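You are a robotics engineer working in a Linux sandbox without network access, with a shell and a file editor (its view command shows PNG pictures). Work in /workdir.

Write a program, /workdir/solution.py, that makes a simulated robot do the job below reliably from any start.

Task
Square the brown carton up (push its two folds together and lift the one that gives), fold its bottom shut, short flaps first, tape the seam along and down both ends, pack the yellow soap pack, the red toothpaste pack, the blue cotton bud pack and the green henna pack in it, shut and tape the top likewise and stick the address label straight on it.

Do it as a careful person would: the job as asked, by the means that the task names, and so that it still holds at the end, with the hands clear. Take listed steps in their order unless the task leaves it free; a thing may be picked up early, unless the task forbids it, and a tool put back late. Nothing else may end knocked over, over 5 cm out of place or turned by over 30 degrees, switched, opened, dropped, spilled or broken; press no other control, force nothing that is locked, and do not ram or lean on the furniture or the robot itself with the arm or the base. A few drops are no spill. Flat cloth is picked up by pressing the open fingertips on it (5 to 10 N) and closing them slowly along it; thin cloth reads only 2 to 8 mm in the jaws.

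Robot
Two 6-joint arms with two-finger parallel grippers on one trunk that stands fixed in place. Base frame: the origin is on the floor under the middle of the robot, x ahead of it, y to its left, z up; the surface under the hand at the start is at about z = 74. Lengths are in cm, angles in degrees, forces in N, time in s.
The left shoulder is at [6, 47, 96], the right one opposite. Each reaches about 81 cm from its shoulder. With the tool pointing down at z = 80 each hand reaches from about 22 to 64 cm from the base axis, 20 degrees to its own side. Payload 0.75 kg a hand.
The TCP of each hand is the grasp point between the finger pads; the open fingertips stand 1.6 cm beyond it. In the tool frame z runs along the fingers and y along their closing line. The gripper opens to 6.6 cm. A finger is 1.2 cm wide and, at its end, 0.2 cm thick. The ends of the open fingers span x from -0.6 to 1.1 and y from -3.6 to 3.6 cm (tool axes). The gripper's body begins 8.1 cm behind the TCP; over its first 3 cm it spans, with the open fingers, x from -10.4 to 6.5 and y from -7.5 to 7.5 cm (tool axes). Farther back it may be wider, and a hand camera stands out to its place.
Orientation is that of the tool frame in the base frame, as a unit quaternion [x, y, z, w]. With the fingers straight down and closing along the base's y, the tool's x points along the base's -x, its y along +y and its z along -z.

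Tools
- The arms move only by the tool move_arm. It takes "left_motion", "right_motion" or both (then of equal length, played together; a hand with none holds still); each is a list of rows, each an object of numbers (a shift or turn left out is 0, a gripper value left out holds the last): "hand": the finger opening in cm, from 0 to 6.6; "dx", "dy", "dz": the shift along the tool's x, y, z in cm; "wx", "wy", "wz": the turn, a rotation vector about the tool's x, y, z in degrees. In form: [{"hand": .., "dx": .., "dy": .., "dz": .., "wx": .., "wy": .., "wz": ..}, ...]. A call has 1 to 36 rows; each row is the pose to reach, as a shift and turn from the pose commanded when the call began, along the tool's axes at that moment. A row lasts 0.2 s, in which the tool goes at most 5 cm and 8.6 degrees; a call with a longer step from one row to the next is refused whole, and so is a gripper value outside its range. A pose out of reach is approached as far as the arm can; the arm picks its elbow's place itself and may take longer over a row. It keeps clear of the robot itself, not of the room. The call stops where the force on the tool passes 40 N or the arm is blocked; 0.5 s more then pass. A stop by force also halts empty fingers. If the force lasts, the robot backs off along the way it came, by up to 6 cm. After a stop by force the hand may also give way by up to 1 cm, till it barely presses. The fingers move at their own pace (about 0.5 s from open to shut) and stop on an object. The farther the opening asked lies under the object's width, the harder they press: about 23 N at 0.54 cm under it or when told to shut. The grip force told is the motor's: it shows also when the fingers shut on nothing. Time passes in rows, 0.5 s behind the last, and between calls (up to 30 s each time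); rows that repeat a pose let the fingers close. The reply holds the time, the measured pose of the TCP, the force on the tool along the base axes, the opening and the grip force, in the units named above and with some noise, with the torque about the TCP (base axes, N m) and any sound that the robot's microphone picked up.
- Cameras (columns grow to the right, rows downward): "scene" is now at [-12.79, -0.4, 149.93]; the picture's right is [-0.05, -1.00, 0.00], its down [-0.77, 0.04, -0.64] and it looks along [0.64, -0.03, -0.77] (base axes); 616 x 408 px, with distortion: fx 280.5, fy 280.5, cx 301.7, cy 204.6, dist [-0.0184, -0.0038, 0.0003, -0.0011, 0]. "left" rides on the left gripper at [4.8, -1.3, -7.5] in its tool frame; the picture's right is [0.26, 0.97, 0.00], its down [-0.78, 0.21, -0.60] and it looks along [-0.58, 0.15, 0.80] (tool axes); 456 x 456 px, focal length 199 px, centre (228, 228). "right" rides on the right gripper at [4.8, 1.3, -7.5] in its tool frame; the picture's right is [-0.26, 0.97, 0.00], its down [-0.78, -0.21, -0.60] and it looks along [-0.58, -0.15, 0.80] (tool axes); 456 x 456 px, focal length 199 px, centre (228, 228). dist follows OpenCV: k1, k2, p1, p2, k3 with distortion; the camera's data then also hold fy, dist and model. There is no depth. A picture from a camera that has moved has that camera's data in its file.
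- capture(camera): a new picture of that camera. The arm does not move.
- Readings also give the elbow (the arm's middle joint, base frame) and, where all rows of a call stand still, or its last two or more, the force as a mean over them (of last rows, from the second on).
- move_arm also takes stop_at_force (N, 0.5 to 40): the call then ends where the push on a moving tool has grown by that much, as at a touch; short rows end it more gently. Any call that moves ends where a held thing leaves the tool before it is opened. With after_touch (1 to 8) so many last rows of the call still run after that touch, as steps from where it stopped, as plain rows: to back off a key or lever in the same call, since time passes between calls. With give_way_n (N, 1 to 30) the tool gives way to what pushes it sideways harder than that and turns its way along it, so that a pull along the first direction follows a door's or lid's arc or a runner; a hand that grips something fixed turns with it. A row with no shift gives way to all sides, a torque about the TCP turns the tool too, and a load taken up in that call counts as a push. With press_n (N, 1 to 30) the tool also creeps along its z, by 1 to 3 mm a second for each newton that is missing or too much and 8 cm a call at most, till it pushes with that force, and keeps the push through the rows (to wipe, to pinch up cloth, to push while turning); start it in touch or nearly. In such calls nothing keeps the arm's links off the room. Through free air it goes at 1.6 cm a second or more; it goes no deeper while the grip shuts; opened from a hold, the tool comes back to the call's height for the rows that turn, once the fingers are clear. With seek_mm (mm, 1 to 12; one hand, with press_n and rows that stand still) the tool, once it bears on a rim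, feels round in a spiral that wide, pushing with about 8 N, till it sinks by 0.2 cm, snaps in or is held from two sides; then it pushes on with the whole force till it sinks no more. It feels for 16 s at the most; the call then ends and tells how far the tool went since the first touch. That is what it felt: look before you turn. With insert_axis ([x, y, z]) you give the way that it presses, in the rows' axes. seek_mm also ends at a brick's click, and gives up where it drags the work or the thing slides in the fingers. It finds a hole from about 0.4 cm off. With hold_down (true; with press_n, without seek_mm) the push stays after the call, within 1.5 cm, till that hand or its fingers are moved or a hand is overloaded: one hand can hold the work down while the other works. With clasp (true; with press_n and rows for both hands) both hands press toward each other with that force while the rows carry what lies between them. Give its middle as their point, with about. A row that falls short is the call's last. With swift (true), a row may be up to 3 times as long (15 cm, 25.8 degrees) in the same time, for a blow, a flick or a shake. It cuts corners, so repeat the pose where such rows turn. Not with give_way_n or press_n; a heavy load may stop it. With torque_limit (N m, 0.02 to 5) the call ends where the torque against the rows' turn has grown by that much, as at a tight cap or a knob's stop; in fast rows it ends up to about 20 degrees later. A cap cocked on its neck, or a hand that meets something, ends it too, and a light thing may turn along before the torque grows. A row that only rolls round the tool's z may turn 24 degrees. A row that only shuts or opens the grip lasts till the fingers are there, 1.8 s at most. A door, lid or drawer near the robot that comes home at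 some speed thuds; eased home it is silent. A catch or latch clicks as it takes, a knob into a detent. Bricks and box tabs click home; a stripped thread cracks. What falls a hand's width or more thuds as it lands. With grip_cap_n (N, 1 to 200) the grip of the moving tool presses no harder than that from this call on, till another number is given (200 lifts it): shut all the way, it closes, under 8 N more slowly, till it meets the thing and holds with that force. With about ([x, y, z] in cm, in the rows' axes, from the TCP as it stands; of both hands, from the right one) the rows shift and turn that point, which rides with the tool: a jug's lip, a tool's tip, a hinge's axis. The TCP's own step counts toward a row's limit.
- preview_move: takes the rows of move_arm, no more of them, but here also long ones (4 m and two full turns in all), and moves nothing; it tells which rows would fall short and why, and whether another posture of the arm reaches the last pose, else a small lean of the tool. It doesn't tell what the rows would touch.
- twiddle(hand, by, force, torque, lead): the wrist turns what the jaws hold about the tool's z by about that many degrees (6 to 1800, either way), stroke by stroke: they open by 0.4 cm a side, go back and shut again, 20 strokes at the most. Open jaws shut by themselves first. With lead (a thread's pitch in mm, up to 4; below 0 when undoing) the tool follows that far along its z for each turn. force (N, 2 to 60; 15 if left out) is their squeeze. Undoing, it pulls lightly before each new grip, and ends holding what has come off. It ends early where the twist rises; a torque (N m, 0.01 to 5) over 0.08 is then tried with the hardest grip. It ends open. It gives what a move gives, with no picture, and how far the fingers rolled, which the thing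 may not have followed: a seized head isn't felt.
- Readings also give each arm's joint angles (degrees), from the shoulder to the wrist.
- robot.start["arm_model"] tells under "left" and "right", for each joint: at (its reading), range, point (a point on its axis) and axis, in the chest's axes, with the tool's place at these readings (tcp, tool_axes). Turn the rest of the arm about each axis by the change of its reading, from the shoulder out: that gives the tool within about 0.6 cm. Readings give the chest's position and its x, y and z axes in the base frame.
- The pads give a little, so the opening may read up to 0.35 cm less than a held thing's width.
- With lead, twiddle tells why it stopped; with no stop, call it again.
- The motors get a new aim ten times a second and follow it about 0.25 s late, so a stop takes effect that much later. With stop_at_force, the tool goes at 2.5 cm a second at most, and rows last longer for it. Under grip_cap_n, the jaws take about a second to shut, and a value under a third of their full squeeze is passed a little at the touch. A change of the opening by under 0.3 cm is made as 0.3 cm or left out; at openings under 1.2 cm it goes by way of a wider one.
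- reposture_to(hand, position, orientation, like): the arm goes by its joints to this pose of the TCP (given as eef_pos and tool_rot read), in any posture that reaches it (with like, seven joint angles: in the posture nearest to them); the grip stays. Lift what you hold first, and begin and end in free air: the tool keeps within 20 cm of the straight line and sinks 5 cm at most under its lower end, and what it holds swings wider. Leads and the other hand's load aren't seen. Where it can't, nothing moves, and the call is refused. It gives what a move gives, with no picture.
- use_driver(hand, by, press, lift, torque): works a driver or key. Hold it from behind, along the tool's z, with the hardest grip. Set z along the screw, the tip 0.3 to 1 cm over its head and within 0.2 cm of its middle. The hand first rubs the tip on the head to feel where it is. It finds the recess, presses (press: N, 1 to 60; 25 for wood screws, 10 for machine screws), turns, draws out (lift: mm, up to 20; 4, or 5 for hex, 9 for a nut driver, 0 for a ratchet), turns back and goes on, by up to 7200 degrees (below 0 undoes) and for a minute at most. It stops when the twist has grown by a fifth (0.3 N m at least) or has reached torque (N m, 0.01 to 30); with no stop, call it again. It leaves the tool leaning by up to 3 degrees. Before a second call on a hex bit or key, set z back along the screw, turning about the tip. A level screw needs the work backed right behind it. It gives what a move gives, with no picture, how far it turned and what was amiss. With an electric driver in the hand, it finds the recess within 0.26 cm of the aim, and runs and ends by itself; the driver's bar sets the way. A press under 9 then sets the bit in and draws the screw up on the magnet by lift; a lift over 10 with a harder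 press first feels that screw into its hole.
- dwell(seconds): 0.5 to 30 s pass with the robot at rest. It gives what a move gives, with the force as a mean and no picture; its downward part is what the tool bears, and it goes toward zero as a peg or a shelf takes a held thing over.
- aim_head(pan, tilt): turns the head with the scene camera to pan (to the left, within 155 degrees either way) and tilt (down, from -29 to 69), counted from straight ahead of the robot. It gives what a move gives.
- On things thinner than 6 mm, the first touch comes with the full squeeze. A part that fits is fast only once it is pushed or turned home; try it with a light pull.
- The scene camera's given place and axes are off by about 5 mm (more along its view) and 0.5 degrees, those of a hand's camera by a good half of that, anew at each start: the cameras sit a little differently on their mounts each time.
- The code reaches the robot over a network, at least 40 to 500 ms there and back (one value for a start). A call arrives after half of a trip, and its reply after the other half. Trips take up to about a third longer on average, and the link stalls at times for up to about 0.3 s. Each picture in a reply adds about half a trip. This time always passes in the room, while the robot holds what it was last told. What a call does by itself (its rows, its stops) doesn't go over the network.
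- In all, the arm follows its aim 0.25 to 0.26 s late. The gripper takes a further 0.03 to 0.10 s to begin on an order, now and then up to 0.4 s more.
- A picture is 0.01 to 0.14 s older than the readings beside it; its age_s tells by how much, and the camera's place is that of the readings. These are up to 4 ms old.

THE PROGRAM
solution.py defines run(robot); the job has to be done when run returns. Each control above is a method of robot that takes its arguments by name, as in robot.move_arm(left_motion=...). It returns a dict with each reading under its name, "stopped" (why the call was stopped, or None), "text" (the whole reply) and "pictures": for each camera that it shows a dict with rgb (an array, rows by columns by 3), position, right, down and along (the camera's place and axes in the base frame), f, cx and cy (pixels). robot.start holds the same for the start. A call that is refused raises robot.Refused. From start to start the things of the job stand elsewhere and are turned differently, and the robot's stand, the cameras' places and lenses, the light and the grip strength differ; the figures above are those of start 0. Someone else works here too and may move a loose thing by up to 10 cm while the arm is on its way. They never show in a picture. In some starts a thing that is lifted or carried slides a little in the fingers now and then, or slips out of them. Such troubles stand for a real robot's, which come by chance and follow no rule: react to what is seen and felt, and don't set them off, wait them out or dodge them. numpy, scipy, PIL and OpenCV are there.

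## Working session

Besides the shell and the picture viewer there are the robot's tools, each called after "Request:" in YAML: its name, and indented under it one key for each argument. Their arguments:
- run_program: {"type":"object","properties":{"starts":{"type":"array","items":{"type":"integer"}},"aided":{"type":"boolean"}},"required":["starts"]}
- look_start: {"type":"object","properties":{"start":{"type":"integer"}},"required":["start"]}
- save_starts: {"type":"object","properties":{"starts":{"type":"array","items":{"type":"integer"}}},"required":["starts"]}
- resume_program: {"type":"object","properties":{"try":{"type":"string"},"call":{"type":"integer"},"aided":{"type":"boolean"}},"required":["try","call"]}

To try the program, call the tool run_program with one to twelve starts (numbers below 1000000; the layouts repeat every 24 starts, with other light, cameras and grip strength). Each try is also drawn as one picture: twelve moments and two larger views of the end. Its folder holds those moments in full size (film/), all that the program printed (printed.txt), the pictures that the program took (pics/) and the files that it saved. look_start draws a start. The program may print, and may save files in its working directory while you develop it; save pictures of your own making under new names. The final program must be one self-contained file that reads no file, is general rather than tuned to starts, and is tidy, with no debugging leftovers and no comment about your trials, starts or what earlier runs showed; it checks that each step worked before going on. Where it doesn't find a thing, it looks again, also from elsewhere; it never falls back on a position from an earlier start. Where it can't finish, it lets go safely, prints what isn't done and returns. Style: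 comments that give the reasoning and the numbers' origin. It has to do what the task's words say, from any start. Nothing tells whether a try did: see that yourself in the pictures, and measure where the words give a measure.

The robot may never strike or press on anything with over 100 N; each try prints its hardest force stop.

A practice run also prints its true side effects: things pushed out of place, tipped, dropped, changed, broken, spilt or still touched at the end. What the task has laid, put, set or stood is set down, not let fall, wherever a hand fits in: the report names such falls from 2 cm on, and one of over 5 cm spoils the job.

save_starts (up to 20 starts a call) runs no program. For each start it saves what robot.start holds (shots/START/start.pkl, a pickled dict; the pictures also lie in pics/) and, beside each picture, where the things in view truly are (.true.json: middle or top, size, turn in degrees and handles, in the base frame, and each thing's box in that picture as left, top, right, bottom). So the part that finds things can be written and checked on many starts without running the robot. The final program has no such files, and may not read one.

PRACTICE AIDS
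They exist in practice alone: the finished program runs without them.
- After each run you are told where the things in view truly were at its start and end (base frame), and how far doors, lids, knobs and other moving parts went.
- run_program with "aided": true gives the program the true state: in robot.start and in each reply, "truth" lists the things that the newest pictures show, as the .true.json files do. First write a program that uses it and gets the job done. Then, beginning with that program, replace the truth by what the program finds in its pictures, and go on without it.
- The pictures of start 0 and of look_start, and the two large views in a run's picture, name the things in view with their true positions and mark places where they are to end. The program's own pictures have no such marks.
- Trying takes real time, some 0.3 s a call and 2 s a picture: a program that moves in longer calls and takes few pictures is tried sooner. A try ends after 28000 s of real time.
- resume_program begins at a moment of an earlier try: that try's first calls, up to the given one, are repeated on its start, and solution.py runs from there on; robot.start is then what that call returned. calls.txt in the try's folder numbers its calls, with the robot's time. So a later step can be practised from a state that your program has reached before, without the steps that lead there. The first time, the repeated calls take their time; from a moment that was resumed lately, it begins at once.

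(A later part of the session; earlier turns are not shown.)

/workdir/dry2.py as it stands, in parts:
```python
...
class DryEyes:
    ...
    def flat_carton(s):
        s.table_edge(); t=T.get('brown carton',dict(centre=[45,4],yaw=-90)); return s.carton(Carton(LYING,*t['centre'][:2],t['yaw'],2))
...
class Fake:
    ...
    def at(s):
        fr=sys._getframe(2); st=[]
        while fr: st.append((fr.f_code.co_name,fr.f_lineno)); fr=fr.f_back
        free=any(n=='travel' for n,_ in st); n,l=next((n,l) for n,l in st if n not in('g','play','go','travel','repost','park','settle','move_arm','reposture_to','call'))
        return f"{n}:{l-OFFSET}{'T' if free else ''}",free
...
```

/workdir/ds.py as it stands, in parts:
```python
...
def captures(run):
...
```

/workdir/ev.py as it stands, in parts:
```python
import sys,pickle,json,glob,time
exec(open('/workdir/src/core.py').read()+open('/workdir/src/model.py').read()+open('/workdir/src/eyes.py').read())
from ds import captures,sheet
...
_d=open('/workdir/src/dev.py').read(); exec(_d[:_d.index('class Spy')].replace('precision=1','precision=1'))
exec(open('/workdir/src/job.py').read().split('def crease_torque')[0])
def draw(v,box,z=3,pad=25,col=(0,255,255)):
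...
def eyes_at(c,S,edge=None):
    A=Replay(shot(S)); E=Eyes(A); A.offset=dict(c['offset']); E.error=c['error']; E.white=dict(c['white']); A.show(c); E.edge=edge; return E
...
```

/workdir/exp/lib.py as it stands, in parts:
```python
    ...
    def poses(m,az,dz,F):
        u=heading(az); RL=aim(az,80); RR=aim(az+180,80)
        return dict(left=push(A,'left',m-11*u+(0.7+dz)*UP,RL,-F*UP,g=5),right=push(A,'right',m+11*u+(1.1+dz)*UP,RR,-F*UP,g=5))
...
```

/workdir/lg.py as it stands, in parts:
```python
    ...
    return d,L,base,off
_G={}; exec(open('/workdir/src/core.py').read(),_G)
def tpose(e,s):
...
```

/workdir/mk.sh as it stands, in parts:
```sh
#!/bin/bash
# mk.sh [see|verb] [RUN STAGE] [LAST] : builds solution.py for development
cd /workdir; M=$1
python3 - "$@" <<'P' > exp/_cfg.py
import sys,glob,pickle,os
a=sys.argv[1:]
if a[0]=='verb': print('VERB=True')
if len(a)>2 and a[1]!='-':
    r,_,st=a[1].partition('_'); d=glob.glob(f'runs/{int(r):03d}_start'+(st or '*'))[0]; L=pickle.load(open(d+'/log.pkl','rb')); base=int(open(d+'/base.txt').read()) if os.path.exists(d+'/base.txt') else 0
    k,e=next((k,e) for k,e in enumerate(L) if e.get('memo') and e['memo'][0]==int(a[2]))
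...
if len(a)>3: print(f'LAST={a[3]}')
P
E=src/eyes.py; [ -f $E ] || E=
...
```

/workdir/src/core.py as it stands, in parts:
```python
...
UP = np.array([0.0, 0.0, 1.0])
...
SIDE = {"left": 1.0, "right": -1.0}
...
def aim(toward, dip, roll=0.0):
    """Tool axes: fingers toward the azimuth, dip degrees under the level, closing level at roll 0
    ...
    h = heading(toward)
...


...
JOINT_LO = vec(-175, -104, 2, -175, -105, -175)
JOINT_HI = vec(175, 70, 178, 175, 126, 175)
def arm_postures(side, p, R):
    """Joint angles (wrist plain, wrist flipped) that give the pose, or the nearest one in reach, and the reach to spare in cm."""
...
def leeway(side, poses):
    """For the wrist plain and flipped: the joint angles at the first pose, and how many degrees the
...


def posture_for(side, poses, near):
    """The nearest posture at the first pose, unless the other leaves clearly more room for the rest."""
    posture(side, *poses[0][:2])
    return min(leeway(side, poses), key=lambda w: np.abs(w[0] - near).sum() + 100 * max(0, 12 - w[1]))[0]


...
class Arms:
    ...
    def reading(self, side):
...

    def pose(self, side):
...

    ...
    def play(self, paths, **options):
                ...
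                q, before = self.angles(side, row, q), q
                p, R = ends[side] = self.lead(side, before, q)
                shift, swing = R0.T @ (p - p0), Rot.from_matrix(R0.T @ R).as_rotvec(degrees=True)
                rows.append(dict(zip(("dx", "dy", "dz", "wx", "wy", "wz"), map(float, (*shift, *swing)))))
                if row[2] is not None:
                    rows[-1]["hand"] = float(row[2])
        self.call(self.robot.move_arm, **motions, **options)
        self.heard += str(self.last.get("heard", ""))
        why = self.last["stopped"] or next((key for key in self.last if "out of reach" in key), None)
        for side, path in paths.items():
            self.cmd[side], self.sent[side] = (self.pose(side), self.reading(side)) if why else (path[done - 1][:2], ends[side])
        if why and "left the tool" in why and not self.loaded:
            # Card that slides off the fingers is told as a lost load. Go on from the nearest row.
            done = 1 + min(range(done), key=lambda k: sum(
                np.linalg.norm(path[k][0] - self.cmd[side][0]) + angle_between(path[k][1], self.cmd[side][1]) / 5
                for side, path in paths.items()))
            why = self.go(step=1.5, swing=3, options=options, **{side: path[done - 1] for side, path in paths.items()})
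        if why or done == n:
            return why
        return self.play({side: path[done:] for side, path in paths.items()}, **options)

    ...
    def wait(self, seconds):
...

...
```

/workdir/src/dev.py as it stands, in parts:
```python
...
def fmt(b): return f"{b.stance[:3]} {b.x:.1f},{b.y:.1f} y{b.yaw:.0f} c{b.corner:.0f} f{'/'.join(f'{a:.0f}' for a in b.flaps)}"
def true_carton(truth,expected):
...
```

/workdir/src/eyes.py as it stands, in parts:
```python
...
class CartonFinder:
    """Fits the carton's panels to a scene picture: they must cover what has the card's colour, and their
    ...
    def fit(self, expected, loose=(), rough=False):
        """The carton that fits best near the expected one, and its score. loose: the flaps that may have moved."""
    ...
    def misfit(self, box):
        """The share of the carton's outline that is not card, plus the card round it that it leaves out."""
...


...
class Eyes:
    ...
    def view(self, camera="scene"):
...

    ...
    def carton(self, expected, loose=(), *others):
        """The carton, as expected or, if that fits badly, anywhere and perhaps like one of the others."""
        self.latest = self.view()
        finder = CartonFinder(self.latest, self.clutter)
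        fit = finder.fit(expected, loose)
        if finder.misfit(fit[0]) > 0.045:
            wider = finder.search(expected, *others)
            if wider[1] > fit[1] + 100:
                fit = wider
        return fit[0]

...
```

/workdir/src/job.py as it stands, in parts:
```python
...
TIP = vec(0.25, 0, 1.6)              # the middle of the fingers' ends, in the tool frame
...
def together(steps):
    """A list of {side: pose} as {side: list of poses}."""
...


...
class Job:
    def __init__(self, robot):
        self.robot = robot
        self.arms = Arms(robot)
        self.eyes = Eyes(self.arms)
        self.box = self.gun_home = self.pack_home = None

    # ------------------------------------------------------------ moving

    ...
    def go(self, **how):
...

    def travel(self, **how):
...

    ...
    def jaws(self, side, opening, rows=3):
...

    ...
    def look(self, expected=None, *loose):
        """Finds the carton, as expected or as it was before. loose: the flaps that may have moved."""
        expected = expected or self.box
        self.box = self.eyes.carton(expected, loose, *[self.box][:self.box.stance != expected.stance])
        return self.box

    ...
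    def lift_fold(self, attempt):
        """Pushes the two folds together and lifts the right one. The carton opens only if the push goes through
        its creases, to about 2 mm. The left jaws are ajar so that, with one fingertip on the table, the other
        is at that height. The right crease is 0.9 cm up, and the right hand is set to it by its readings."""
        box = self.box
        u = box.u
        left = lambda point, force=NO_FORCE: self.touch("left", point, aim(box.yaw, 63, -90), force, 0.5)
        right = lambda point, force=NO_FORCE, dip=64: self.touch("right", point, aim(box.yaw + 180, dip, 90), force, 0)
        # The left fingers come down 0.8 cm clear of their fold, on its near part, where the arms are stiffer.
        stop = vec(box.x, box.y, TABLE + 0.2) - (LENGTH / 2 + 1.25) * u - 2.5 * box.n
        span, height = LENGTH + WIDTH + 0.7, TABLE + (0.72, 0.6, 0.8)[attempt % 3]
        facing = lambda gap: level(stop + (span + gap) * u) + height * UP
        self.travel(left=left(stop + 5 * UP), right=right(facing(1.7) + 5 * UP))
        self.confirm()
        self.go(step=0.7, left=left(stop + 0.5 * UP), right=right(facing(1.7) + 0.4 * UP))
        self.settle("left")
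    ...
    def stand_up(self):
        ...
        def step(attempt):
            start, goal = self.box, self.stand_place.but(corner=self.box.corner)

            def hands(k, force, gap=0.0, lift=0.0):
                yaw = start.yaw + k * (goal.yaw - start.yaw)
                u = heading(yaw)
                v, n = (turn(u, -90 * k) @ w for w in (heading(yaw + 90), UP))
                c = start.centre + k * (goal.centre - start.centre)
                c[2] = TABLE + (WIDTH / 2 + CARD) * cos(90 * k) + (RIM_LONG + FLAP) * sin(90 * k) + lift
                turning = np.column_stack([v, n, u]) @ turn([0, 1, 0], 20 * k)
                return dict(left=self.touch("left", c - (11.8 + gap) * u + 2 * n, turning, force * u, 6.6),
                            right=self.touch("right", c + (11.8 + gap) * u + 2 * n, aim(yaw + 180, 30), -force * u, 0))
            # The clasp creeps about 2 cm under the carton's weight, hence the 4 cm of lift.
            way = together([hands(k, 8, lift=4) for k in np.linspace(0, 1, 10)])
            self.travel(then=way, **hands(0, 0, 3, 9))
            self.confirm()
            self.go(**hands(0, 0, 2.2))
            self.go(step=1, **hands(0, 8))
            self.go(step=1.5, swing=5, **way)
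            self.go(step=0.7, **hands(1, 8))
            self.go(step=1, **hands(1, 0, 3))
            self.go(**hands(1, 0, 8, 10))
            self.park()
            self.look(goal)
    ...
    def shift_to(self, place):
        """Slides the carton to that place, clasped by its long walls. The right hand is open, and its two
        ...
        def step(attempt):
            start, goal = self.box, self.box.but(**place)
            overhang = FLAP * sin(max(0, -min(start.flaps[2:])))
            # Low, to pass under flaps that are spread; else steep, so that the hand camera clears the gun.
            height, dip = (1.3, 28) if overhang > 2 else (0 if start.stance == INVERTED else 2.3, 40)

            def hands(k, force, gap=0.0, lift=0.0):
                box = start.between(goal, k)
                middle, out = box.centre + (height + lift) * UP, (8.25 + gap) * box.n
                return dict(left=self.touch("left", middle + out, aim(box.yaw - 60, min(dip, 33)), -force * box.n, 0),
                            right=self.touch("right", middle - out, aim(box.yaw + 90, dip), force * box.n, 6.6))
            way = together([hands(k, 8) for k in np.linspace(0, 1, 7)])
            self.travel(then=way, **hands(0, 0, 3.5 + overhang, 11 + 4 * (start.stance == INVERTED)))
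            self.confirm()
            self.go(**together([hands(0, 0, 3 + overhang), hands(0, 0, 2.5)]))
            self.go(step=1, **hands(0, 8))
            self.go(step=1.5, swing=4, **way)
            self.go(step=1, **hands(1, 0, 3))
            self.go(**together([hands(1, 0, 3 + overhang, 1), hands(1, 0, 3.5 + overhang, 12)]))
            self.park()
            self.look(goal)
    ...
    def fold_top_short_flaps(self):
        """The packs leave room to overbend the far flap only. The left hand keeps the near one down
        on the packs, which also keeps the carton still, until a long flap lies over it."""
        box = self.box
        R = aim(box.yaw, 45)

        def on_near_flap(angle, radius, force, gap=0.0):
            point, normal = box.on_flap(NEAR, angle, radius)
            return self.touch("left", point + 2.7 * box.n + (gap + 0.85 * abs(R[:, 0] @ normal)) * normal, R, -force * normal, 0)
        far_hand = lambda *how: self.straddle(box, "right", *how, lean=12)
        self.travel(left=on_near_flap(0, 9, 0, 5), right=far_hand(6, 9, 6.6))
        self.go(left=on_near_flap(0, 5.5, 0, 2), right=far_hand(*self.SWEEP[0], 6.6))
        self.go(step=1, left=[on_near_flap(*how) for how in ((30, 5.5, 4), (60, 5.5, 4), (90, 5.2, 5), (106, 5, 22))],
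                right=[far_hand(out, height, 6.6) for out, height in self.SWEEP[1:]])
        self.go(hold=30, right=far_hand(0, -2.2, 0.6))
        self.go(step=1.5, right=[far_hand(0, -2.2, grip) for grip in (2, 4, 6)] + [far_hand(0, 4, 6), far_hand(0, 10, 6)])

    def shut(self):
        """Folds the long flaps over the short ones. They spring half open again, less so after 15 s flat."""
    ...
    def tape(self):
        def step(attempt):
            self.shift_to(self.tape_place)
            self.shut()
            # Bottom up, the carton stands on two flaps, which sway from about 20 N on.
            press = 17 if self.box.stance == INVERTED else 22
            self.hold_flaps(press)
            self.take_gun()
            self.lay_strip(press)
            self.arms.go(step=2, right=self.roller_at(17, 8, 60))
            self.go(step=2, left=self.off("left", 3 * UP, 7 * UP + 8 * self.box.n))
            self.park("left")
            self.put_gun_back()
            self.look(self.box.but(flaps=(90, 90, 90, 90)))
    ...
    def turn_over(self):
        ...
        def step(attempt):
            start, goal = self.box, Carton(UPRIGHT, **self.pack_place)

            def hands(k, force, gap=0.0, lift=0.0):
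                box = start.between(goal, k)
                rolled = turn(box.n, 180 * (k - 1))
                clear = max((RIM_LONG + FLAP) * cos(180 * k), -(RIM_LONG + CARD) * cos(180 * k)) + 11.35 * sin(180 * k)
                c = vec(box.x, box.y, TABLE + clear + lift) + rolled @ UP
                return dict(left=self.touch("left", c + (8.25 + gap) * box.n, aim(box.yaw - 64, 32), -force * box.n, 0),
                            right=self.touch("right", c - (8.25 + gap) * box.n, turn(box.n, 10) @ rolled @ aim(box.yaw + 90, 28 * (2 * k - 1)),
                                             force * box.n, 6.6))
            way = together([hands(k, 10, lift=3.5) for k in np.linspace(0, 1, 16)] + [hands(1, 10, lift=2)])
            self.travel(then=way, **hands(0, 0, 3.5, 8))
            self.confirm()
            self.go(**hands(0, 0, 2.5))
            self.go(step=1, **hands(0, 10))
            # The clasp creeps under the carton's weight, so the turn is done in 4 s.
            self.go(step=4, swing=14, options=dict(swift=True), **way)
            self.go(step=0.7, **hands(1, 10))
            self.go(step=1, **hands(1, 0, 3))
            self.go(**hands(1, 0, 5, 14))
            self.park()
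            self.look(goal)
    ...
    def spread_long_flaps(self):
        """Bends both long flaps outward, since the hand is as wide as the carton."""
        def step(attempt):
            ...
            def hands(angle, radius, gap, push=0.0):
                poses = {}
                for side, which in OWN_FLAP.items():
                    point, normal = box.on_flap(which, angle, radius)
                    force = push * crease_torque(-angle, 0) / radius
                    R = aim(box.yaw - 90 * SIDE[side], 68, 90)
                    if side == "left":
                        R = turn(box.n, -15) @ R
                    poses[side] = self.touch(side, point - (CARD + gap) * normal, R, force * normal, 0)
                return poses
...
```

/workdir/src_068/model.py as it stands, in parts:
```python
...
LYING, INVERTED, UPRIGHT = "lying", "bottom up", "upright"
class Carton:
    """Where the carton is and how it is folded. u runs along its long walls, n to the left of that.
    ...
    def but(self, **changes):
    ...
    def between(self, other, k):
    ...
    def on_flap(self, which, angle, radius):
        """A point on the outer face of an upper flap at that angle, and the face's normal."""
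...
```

```bash
cd /workdir && python3 st.py 69_0 69_2 69_3 69_4 69_5 69_6 69_7 69_8 2>&1 | grep -v lift_fold | cut -c1-200; grep -h "take that pose" runs/069_start*/printed.txt | cut -c1-200; cat > exp/a2.py <<'P'
exec(open('/workdir/ev.py').read())
def ease(side,poses):
    q=np.array([arm_postures(side,w[0],w[1])[0] for w in poses]); q=np.unwrap(q,period=360,axis=0)
    sp=min(arm_postures(side,w[0],w[1])[1] for w in poses)
    return max(np.minimum(q[:,k]-JOINT_LO,JOINT_HI-q[:,k]).min() for k in (0,1)), np.abs(q[:,0,4]).min(), sp
for name,a,b in (('pack->tape',(39,-2.5,-20),(39,-11,-32)),('tape->label',(39,-11,-32),(42.5,-8,0)),('far',(41.5,-.6,-20),(41.5,-11.5,-34)),('far l',(41.5,-11.5,-34),(42.5,-8,0)),('odd',(37,-8,-50),(39,-11,-32)),('odd2',(35,-12,-20),(39,-11,-32))):
    A,B=Carton(UPRIGHT,*a),Carton(UPRIGHT,*b); o=[]
    for dip in (15,20,28,35,40,48,55,62):
        P=[]
        for k in np.linspace(0,1,7):
            box=A.between(B,k); R=aim(box.yaw+90,dip); P.append((box.centre+2*UP-8.25*box.n-R@TIP,R))
        o.append('%d:%d/%d'%(dip,*ease('right',P)[:2]))
    print(name,*o)
P
python3 exp/a2.py
```

```text
69_3 199 step:660 attempts:140 in row 6 (left hand): the force on the t 9 q [  36.   38.  107.  101.   42. -135.] F [ 0.4 -0.4  0.6] before [-1.9 15.6  5.7]
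69_3 239 step:684 attempts:140 in row 21 (left hand): the force on the  22 q [  49.   13.  109.   -2.   25. -115.] F [-2.6  1.6 -0.4] before [-7.4 10.3 -0.4]
69_3 250 step:684 attempts:140 in row 21 (left hand): the force on the  22 q [  48.   12.  110.    1.   26. -120.] F [-4.   2.4  0.8] before [-8.2 10.  -1.8]
69_4 333 fold_long:444 step:469 in row 18 (right hand): the force on the 22 q [ 39.   5. 138. -46. -23.  32.] F [ 8.3  4.3 -6.2] before [-3.3 -2.7  4. ]
69_4 358 fold_long:444 step:472 in row 22 (left hand): the force on the  22 q [  50.   34.   90. -117.  -22.   93.] F [ 4.3 -5.6  1.8] before [-5.8  5.1  6.3]
69_4 371 fold_top_:458 step:468 d out of reach, approached as far as the 19 q [ 82.  35.  92. -58.  56. 104.] F [ 3.2  4.7 30.8] before [-0.6  0.8  4.6]
69_4 392 step:410 attempts:140 d out of reach, approached as far as the 5 q [ 57.  28. 140.  -8. -50.  -1.] F [-2.9  6.1  4.6] before [-3.1  5.2  5.4]
69_5 93 travel:-631 travel:70 in row 4 (right hand): the force on the  11 q [ 33.  -3. 112.  23.  59.  22.] F [-8.2 -4.4 -1.7] before [  2.7  22.2 -10.4]
69_5 396 fold_long:444 step:474 in row 17 (left hand): the arm was block 22 q [  30.   36.   85.   68.   43. -100.] F [ 8.7 -3.9 -1. ] before [-9.7  5.9  4.5]
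69_5 414 step:409 attempts:140 nd out of reach, approached as far as th 6 q [  48.    8.  122. -102.   -3.  105.] F [-4.1 -6.2  2.6] before [ 0.8 -1.2  1.1]
69_5 428 step:409 attempts:140 nd out of reach, approached as far as th 6 q [  48.    8.  122. -104.   -3.  106.] F [-1.7 -4.6  1.8] before [-0.5 -1.3  1.3]
69_5 434 withdraw:166 attempts:143 nd out of reach, approached as far as th 5 q [ 48.   6. 122. -93.  -2.  96.] F [ 6.3  9.3 -4.1] before [-2.8 -4.4  1. ]
69_5 441 step:409 attempts:140 nd out of reach, approached as far as th 6 q [  48.    7.  122. -115.   -3.  118.] F [-0.7 -2.1  1.2] before [-0.6 -2.   0.5]
69_5 459 step:409 attempts:140 nd out of reach, approached as far as th 6 q [ 48.   8. 122. -99.  -2. 102.] F [-3.3 -3.7  2.7] before [ 0.  -1.6  0.9]
69_5 465 withdraw:166 attempts:143 nd out of reach, approached as far as th 5 q [ 48.   6. 122. -82.  -2.  85.] F [ 8.4  8.5 -4.2] before [-0.9 -3.5  1.1]
69_5 472 step:409 attempts:140 nd out of reach, approached as far as th 6 q [  48.    8.  122. -112.   -2.  115.] F [-0.7 -4.4  1.9] before [-0.7 -1.8  1.5]
69_5 486 step:409 attempts:140 nd out of reach, approached as far as th 6 q [  48.    7.  122. -114.   -3.  116.] F [-4.3 -6.3  2.2] before [-0.8 -0.9  1. ]
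69_7 428 fold_long:444 step:469 in row 20 (right hand): the force on the 21 q [ 40.  11. 133. -53. -18.  38.] F [ 4.5  3.8 -5.3] before [-3.6 -3.7  4.7]
69_7 453 fold_long:444 step:472 in row 20 (left hand): the arm was block 21 q [ 43.  29.  99. -96. -20.  72.] F [ 7.7 -6.4 -1.3] before [-6.4 12.5  7.6]
69_7 466 fold_top_:458 step:468 d out of reach, approached as far as the 18 q [ 82.  28. 108. -60.  44. 113.] F [ 4.2 -5.  15.5] before [-1.1 -2.1  4.1]
pack->tape 15:27/65 20:30/57 28:31/44 35:33/34 40:35/26 48:39/17 55:44/10 62:47/13
tape->label 15:27/68 20:29/61 28:31/50 35:33/39 40:35/30 48:39/17 55:42/10 62:42/13
far 15:30/61 20:33/53 28:34/41 35:36/31 40:38/25 48:42/16 55:44/10 62:43/14
far l 15:27/67 20:29/61 28:34/50 35:36/38 40:38/29 48:41/16 55:42/10 62:42/14
odd 15:25/75 20:29/66 28:30/51 35:32/38 40:34/29 48:39/14 55:43/1 62:48/10
odd2 15:27/77 20:29/68 28:29/53 35:31/40 40:32/30 48:36/17 55:40/10 62:44/13
```

```bash
cd /workdir && cat ds.py | head -40; cat runs/069_start3/printed.txt | cut -c1-250 | head -20
```

```text
"""dataset: captures of the logged runs"""
import pickle,glob,os,cv2,numpy as np
def captures(run):
    r,_,st=str(run).partition('_'); d=glob.glob(f'/workdir/runs/{int(r):03d}_start'+(st or '*'))[0]; L=pickle.load(open(d+'/log.pkl','rb')); base=int(open(d+'/base.txt').read()) if os.path.exists(d+'/base.txt') else 0
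    last=None; out=[]
    for k,e in enumerate(L):
        if 'left_eef_pos' in e: last=e
        if e['call']=='capture':
            p=dict(e['pic']); p['rgb']=cv2.imdecode(np.frombuffer(p['rgb'],np.uint8),1)
            names=[n for n,_ in e['stack'] if n not in('g','T','picture','shot','view')]
            nxt=next((x for x in L[k+1:] if 'left_eef_pos' in x),None)
            out.append(dict(n=base+k+1,cam=e['args']['camera'],pic=p,truth=e.get('truth'),last=last,who=names[0],stack=names,expected=e.get('expected'),cmd=e['cmd0'],next=nxt,offset=e.get('offset'),error=e.get('error'),white=e.get('white')))
    return out
def sheet(ims,cols,name='t',scale=1):
    from PIL import Image
    ims=[cv2.resize(m,None,fx=scale,fy=scale,interpolation=cv2.INTER_CUBIC) if scale!=1 else m for m in ims]
    h=max(m.shape[0] for m in ims); w=max(m.shape[1] for m in ims); W=np.zeros((h*((len(ims)+cols-1)//cols),w*cols,3),np.uint8)
    for i,m in enumerate(ims): W[i//cols*h:i//cols*h+m.shape[0],i%cols*w:i%cols*w+m.shape[1]]=m
    Image.fromarray(W).save(f'/workdir/v/{name}.png'); print(W.shape)
#0@0 cal 0.85 #1@44 #2@90 #3@105 #4@135 tail ############. 1 #5@189 turning the carton over: stopped in row 6 (left hand): the force on the tool passed its limit at 40 N (the readings are from after the stop); the commanded pose is now the measured o
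   bot 37.4,-3.0 y-18 c92 f79/79/89/95 TRUE upr 37.3,-3.1 y-18 c90 f79/0/0/-1 t0
   upr 37.3,-2.9 y-21 c90 f0/0/0/0 TRUE bot 37.4,-3.1 y-20 c90 f0/106/0/91 t1
#6@225    upr 40.9,0.3 y13 c85 f-5/9/56/-8 TRUE lyi 40.6,3.3 y9 c90 f0/0/0/0 t180
   still_there True TRUE lyi 40.7,3.3 y9 c90 f0/0/0/0
spreading the flaps: stopped in row 21 (left hand): the force on the tool passed its limit at 45 N (the readings are from after the stop); the commanded pose is now the measured one
   upr 40.6,0.7 y11 c85 f-5/10/52/-9 TRUE lyi 40.4,3.6 y8 c90 f0/0/0/0 t180
   still_there True TRUE lyi 40.4,3.6 y8 c90 f0/0/0/0
spreading the flaps: stopped in row 21 (left hand): the force on the tool passed its limit at 46 N (the readings are from after the stop); the commanded pose is now the measured one
   upr 40.4,0.4 y13 c85 f-6/10/57/-9 TRUE lyi 40.1,3.3 y9 c90 f0/0/0/0 t180
packing the soap: spreading the flaps did not work
   upr 40.3,0.7 y10 c86 f-6/10/68/-10 TRUE lyi 40.1,3.3 y9 c90 f0/0/0/0 t180
   still_there True TRUE lyi 40.1,3.3 y9 c90 f0/0/0/0
   upr 38.1,-6.0 y-9 c87 f-6/10/-5/-7 TRUE lyi 38.9,-2.6 y-10 c90 f0/0/0/0 t180
   still_there True TRUE lyi 38.9,-2.6 y-10 c90 f0/0/0/0
   upr 36.7,-6.2 y-15 c89 f-6/10/-5/-7 TRUE lyi 37.7,-2.7 y-15 c90 f0/0/0/0 t180
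   still_there True TRUE lyi 37.7,-2.7 y-15 c90 f0/0/0/0
   upr 37.0,-6.8 y-10 c88 f-6/10/-5/-7 TRUE lyi 37.9,-3.4 y-11 c90 f0/0/0/0 t180
packing the soap: moving the carton did not work
   upr 37.0,-6.8 y-10 c88 f-6/10/-5/-7 TRUE lyi 37.9,-3.4 y-11 c90 f0/0/0/0 t180
```

```bash
cd /workdir && cat > exp/a3.py <<'P'
exec(open('/workdir/ev.py').read())
for run,S in (('69_3',3),('69_4',4),('69_8',8),('69_5',5),('69_7',7)):
    C=captures(run); clut=None
    for c in C:
        if c['cam']!='scene' or c['offset'] is None: continue
        if c['who']=='flat_carton':
            E=eyes_at(c,S); E.flat_carton(); clut=E.clutter; continue
        if c['who']!='carton': continue
        E=eyes_at(c,S); v=E.view(); e=Carton(*c['expected']); t=true_carton(c['truth'],e)
        if not t or e.stance==LYING or not(min(e.flaps[2:])>80 and e.stance==INVERTED or max(np.abs(e.flaps))<5 or run=='69_3' and c['n']<245 and c['n']>190): continue
        F=CartonFinder(v,clut); o=[]
        for h in (Carton(INVERTED,t.x,t.y,t.yaw,flaps=(90,)*4),Carton(INVERTED,t.x,t.y,t.yaw),Carton(UPRIGHT,t.x,t.y,t.yaw),Carton(LYING,t.x,t.y,t.yaw)):
            b,s=F.fit(h); o.append(f"{s:.0f}/{F.misfit(b):.2f}")
        print(run,c['n'],fmt(t),*o)
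P
python3 exp/a3.py
```

```text
69_3 104 bot 37.9,-5.1 y-94 c92 f0/-0/0/0 6265/0.29 8731/0.01 6122/0.30 7150/0.11
69_3 188 bot 38.9,-11.9 y-33 c90 f90/108/90/91 4447/0.01 2822/0.16 4210/0.02 2933/0.11
69_3 209 upr 37.3,-3.1 y-18 c90 f90/0/0/-1 5603/0.03 3706/0.24 5830/0.02 2785/0.21
69_3 224 bot 37.4,-3.1 y-20 c90 f0/106/0/91 4385/0.02 2714/0.15 4155/0.02 1711/0.20
69_3 236 lyi 40.6,3.3 y9 c90 f0/0/0/0 4696/0.06 3419/0.22 4570/0.07 3368/0.20
69_4 102 bot 37.8,-4.7 y-93 c92 f0/-0/0/0 5663/0.27 7651/0.02 5526/0.27 6586/0.09
69_4 178 bot 38.8,-11.2 y-30 c88 f90/110/90/91 3914/0.02 2325/0.16 3656/0.02 2415/0.12
69_4 194 upr 37.2,-2.5 y-13 c90 f0/-0/1/-1 4854/0.03 3106/0.24 4929/0.03 2038/0.24
69_4 208 upr 38.9,-2.9 y-18 c90 f0/-0/1/-1 5080/0.03 3228/0.23 5138/0.03 2717/0.23
69_8 102 bot 37.7,-5.0 y-92 c90 f0/-0/0/0 8836/0.20 11688/0.01 8693/0.20 9757/0.09
69_8 170 bot 39.2,-11.5 y-33 c90 f90/90/90/91 6380/0.02 3774/0.19 6004/0.02 3247/0.18
69_8 186 upr 37.5,-2.9 y-15 c90 f0/0/0/-1 7438/0.03 5371/0.20 7836/0.02 4247/0.20
69_5 135 bot 38.0,-4.4 y-91 c90 f-1/1/-0/0 6954/0.22 9006/0.03 6622/0.24 7970/0.07
69_5 203 bot 39.4,-10.8 y-33 c90 f90/90/91/91 4881/0.02 2780/0.18 4563/0.03 2851/0.13
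69_5 219 upr 37.7,-2.5 y-18 c90 f0/0/1/-1 5739/0.04 3463/0.25 5824/0.04 2479/0.24
69_7 215 bot 38.3,-5.4 y-93 c92 f0/1/0/0 5620/0.23 7473/0.02 5534/0.23 6431/0.08
69_7 284 bot 39.8,-11.9 y-33 c90 f90/107/90/91 4179/0.02 2588/0.18 3922/0.02 2195/0.17
69_7 300 upr 38.0,-3.2 y-18 c90 f0/-0/0/-1 5151/0.03 3480/0.22 5264/0.02 3130/0.21
```

```bash
cd /workdir && python3 - <<'P'
import re
def sub(f,a,b,n=1):
    s=open(f).read(); assert s.count(a)>=1,(f,a); assert n!=1 or s.count(a)==1,(f,a,s.count(a)); open(f,'w').write(s.replace(a,b))
c='src/core.py'
sub(c,'''        why = self.last["stopped"] or next((key for key in self.last if "out of reach" in key), None)
        for side, path in paths.items():
            self.cmd[side], self.sent[side] = (self.pose(side), self.reading(side)) if why else (path[done - 1][:2], ends[side])
''','''        why = self.last["stopped"] or next((key for key in self.last if "out of reach" in key), None)
        idle = {side: self.cmd[side] for side in SIDE if side not in paths}
        # A stop takes the aims of both hands back to where they are, also that of one that only presses.
        for side in SIDE if self.last["stopped"] else paths:
            self.cmd[side], self.sent[side] = (self.pose(side), self.reading(side)) if why else (paths[side][done - 1][:2], ends[side])
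''')
sub(c,'''options=options, **{side: path[done - 1] for side, path in paths.items()})''','''options=options, **idle, **{side: path[done - 1] for side, path in paths.items()})''')
sub(c,'''def posture_for(''','''def ease(side, poses):
    """How many degrees the joints keep from their stops, and the wrist from straight, on the way through the poses."""
    bent = min(abs(arm_postures(side, *pose[:2])[0][0][4]) for pose in poses)
    return min(bent, max(room for _, room in leeway(side, poses)))


def posture_for(''')
j='src/job.py'
sub(j,'''            height, dip = (1.3, 28) if overhang > 2 else (0 if start.stance == INVERTED else 2.3, 40)

            def hands(k, force, gap=0.0, lift=0.0):
''','''            height, dips = (1.3, (28, 38)) if overhang > 2 else (0 if start.stance == INVERTED else 2.3, (40, 30, 58))

            def hands(k, force, gap=0.0, lift=0.0):
''')
sub(j,'''            way = together([hands(k, 8) for k in np.linspace(0, 1, 7)])
            self.travel(then=way, **hands(0, 0, 3.5 + overhang''','''            for dip in (*dips, dips[0]):
                way = together([hands(k, 8) for k in np.linspace(0, 1, 7)])
                if ease("right", way["right"] + [hands(k, 0, 3.5, 8)["right"] for k in (1, 0)]) > 10:
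                    break
            self.travel(then=way, **hands(0, 0, 3.5 + overhang''')
sub(j,'''        self.go(step=1, left=[on_near_flap(*how) for how in ((30, 5.5, 4), (60, 5.5, 4), (90, 5.2, 5), (106, 5, 22))],
                right=[far_hand(out, height, 6.6) for out, height in self.SWEEP[1:]])
        self.go(hold=30, right=far_hand(0, -2.2, 0.6))
''','''        # The right hand only braces the carton until the left one bears on the packs.
        self.go(step=1, left=[on_near_flap(*how) for how in ((30, 5.5, 4), (60, 5.5, 4), (90, 5.2, 5), (106, 5, 22))],
                right=[far_hand(2.6, 4.6, 6.6), far_hand(2.6, 4.6, 6.6), far_hand(3.2, 4.8, 6.6)])
        self.go(step=1, right=[far_hand(out, height, 6.6) for out, height in self.SWEEP[1:]])
        self.jaws("right", 0.6)
        self.arms.wait(5)
''')
sub(j,'''        self.box = self.eyes.carton(expected, loose, *[self.box][:self.box.stance != expected.stance])
''','''        others = [box for box in (self.box, self.turned) if box and box.stance != expected.stance]
        self.box, self.turned = self.eyes.carton(expected, loose, *others), None
''')
sub(j,'''        self.box = self.gun_home = self.pack_home = None
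''','''        self.box = self.gun_home = self.pack_home = None
        self.turned = None                  # how the carton would stand if a turn under way came to its end
''')
sub(j,'''            self.go(step=1.5, swing=5, **way)
            self.go(step=0.7, **hands(1, 8))''','''            self.turned = goal
            self.go(step=1.5, swing=5, **way)
            self.go(step=0.7, **hands(1, 8))''')
sub(j,'''            # The clasp creeps under the carton's weight, so the turn is done in 4 s.
''','''            self.turned = goal
            # The clasp creeps under the carton's weight, so the turn is done in 4 s.
''')
e='src/eyes.py'
sub(e,'''        fit = finder.fit(expected, loose)
        if finder.misfit''','''        # Upright and open, or bottom up and shut, it has nearly the same outline, so both are always tried.
        fit = finder.fit(expected, loose)
        fit = max([fit] + [finder.fit(other.but(x=at.x, y=at.y, yaw=at.yaw)) for other in others for at in (other, fit[0])],
                  key=lambda fit: fit[1])
        if finder.misfit''')
P
grep -n "loose" src/job.py | head
```

```text
96:    def look(self, expected=None, *loose):
97:        """Finds the carton, as expected or as it was before. loose: the flaps that may have moved."""
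100:        self.box, self.turned = self.eyes.carton(expected, loose, *others), None
```

```bash
cd /workdir && cat > ed.py <<'P'
def sub(f,a,b,n=1):
    f=f if '/' in f else f'/workdir/src/{f}.py'
    s=open(f).read(); assert s.count(a)>=1,(f,a); assert n!=1 or s.count(a)==1,(f,a,s.count(a)); open(f,'w').write(s.replace(a,b))
P
python3 - <<'P'
from ed import sub
sub('eyes','yaw=at.yaw)) for other','yaw=at.yaw), loose) for other')
sub('job','''            box = self.box
            if box.stance == UPRIGHT and min(box.flaps[:2]) < 85:
                self.fold_top_short_flaps()
''','''            self.shift_to(self.tape_place)
            short_open = self.box.stance == UPRIGHT and min(self.box.flaps[:2]) < 78
            if short_open:
                self.spread_long_flaps()
            box = self.box
            if short_open:
                self.fold_top_short_flaps()
''')
sub('job','''                    point, normal = box.on_flap(which, angle, radius)
                    force''','''                    point, normal = box.on_flap(which, angle or np.clip(box.flaps[which], 0, 25), radius)
                    force''')
sub('job','''            self.shift_to(self.tape_place)
            self.shut()
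''','''            self.shut()
            self.shift_to(self.tape_place)
''')
P
./mk.sh see - - 1 && python3 dry2.py 0 1 2>&1 | tail -5
```

```text
   lift_fold:285 l table=0.8 soap=0.4
   lift_fold:292 l table=0.6 soap=0.3
   lift_fold:293 l table=0.4 soap=0.2
DONE
time 159.60000000000002
```

```bash
cd /workdir && ./mk.sh see - - 1
```

```text
(no output)
```

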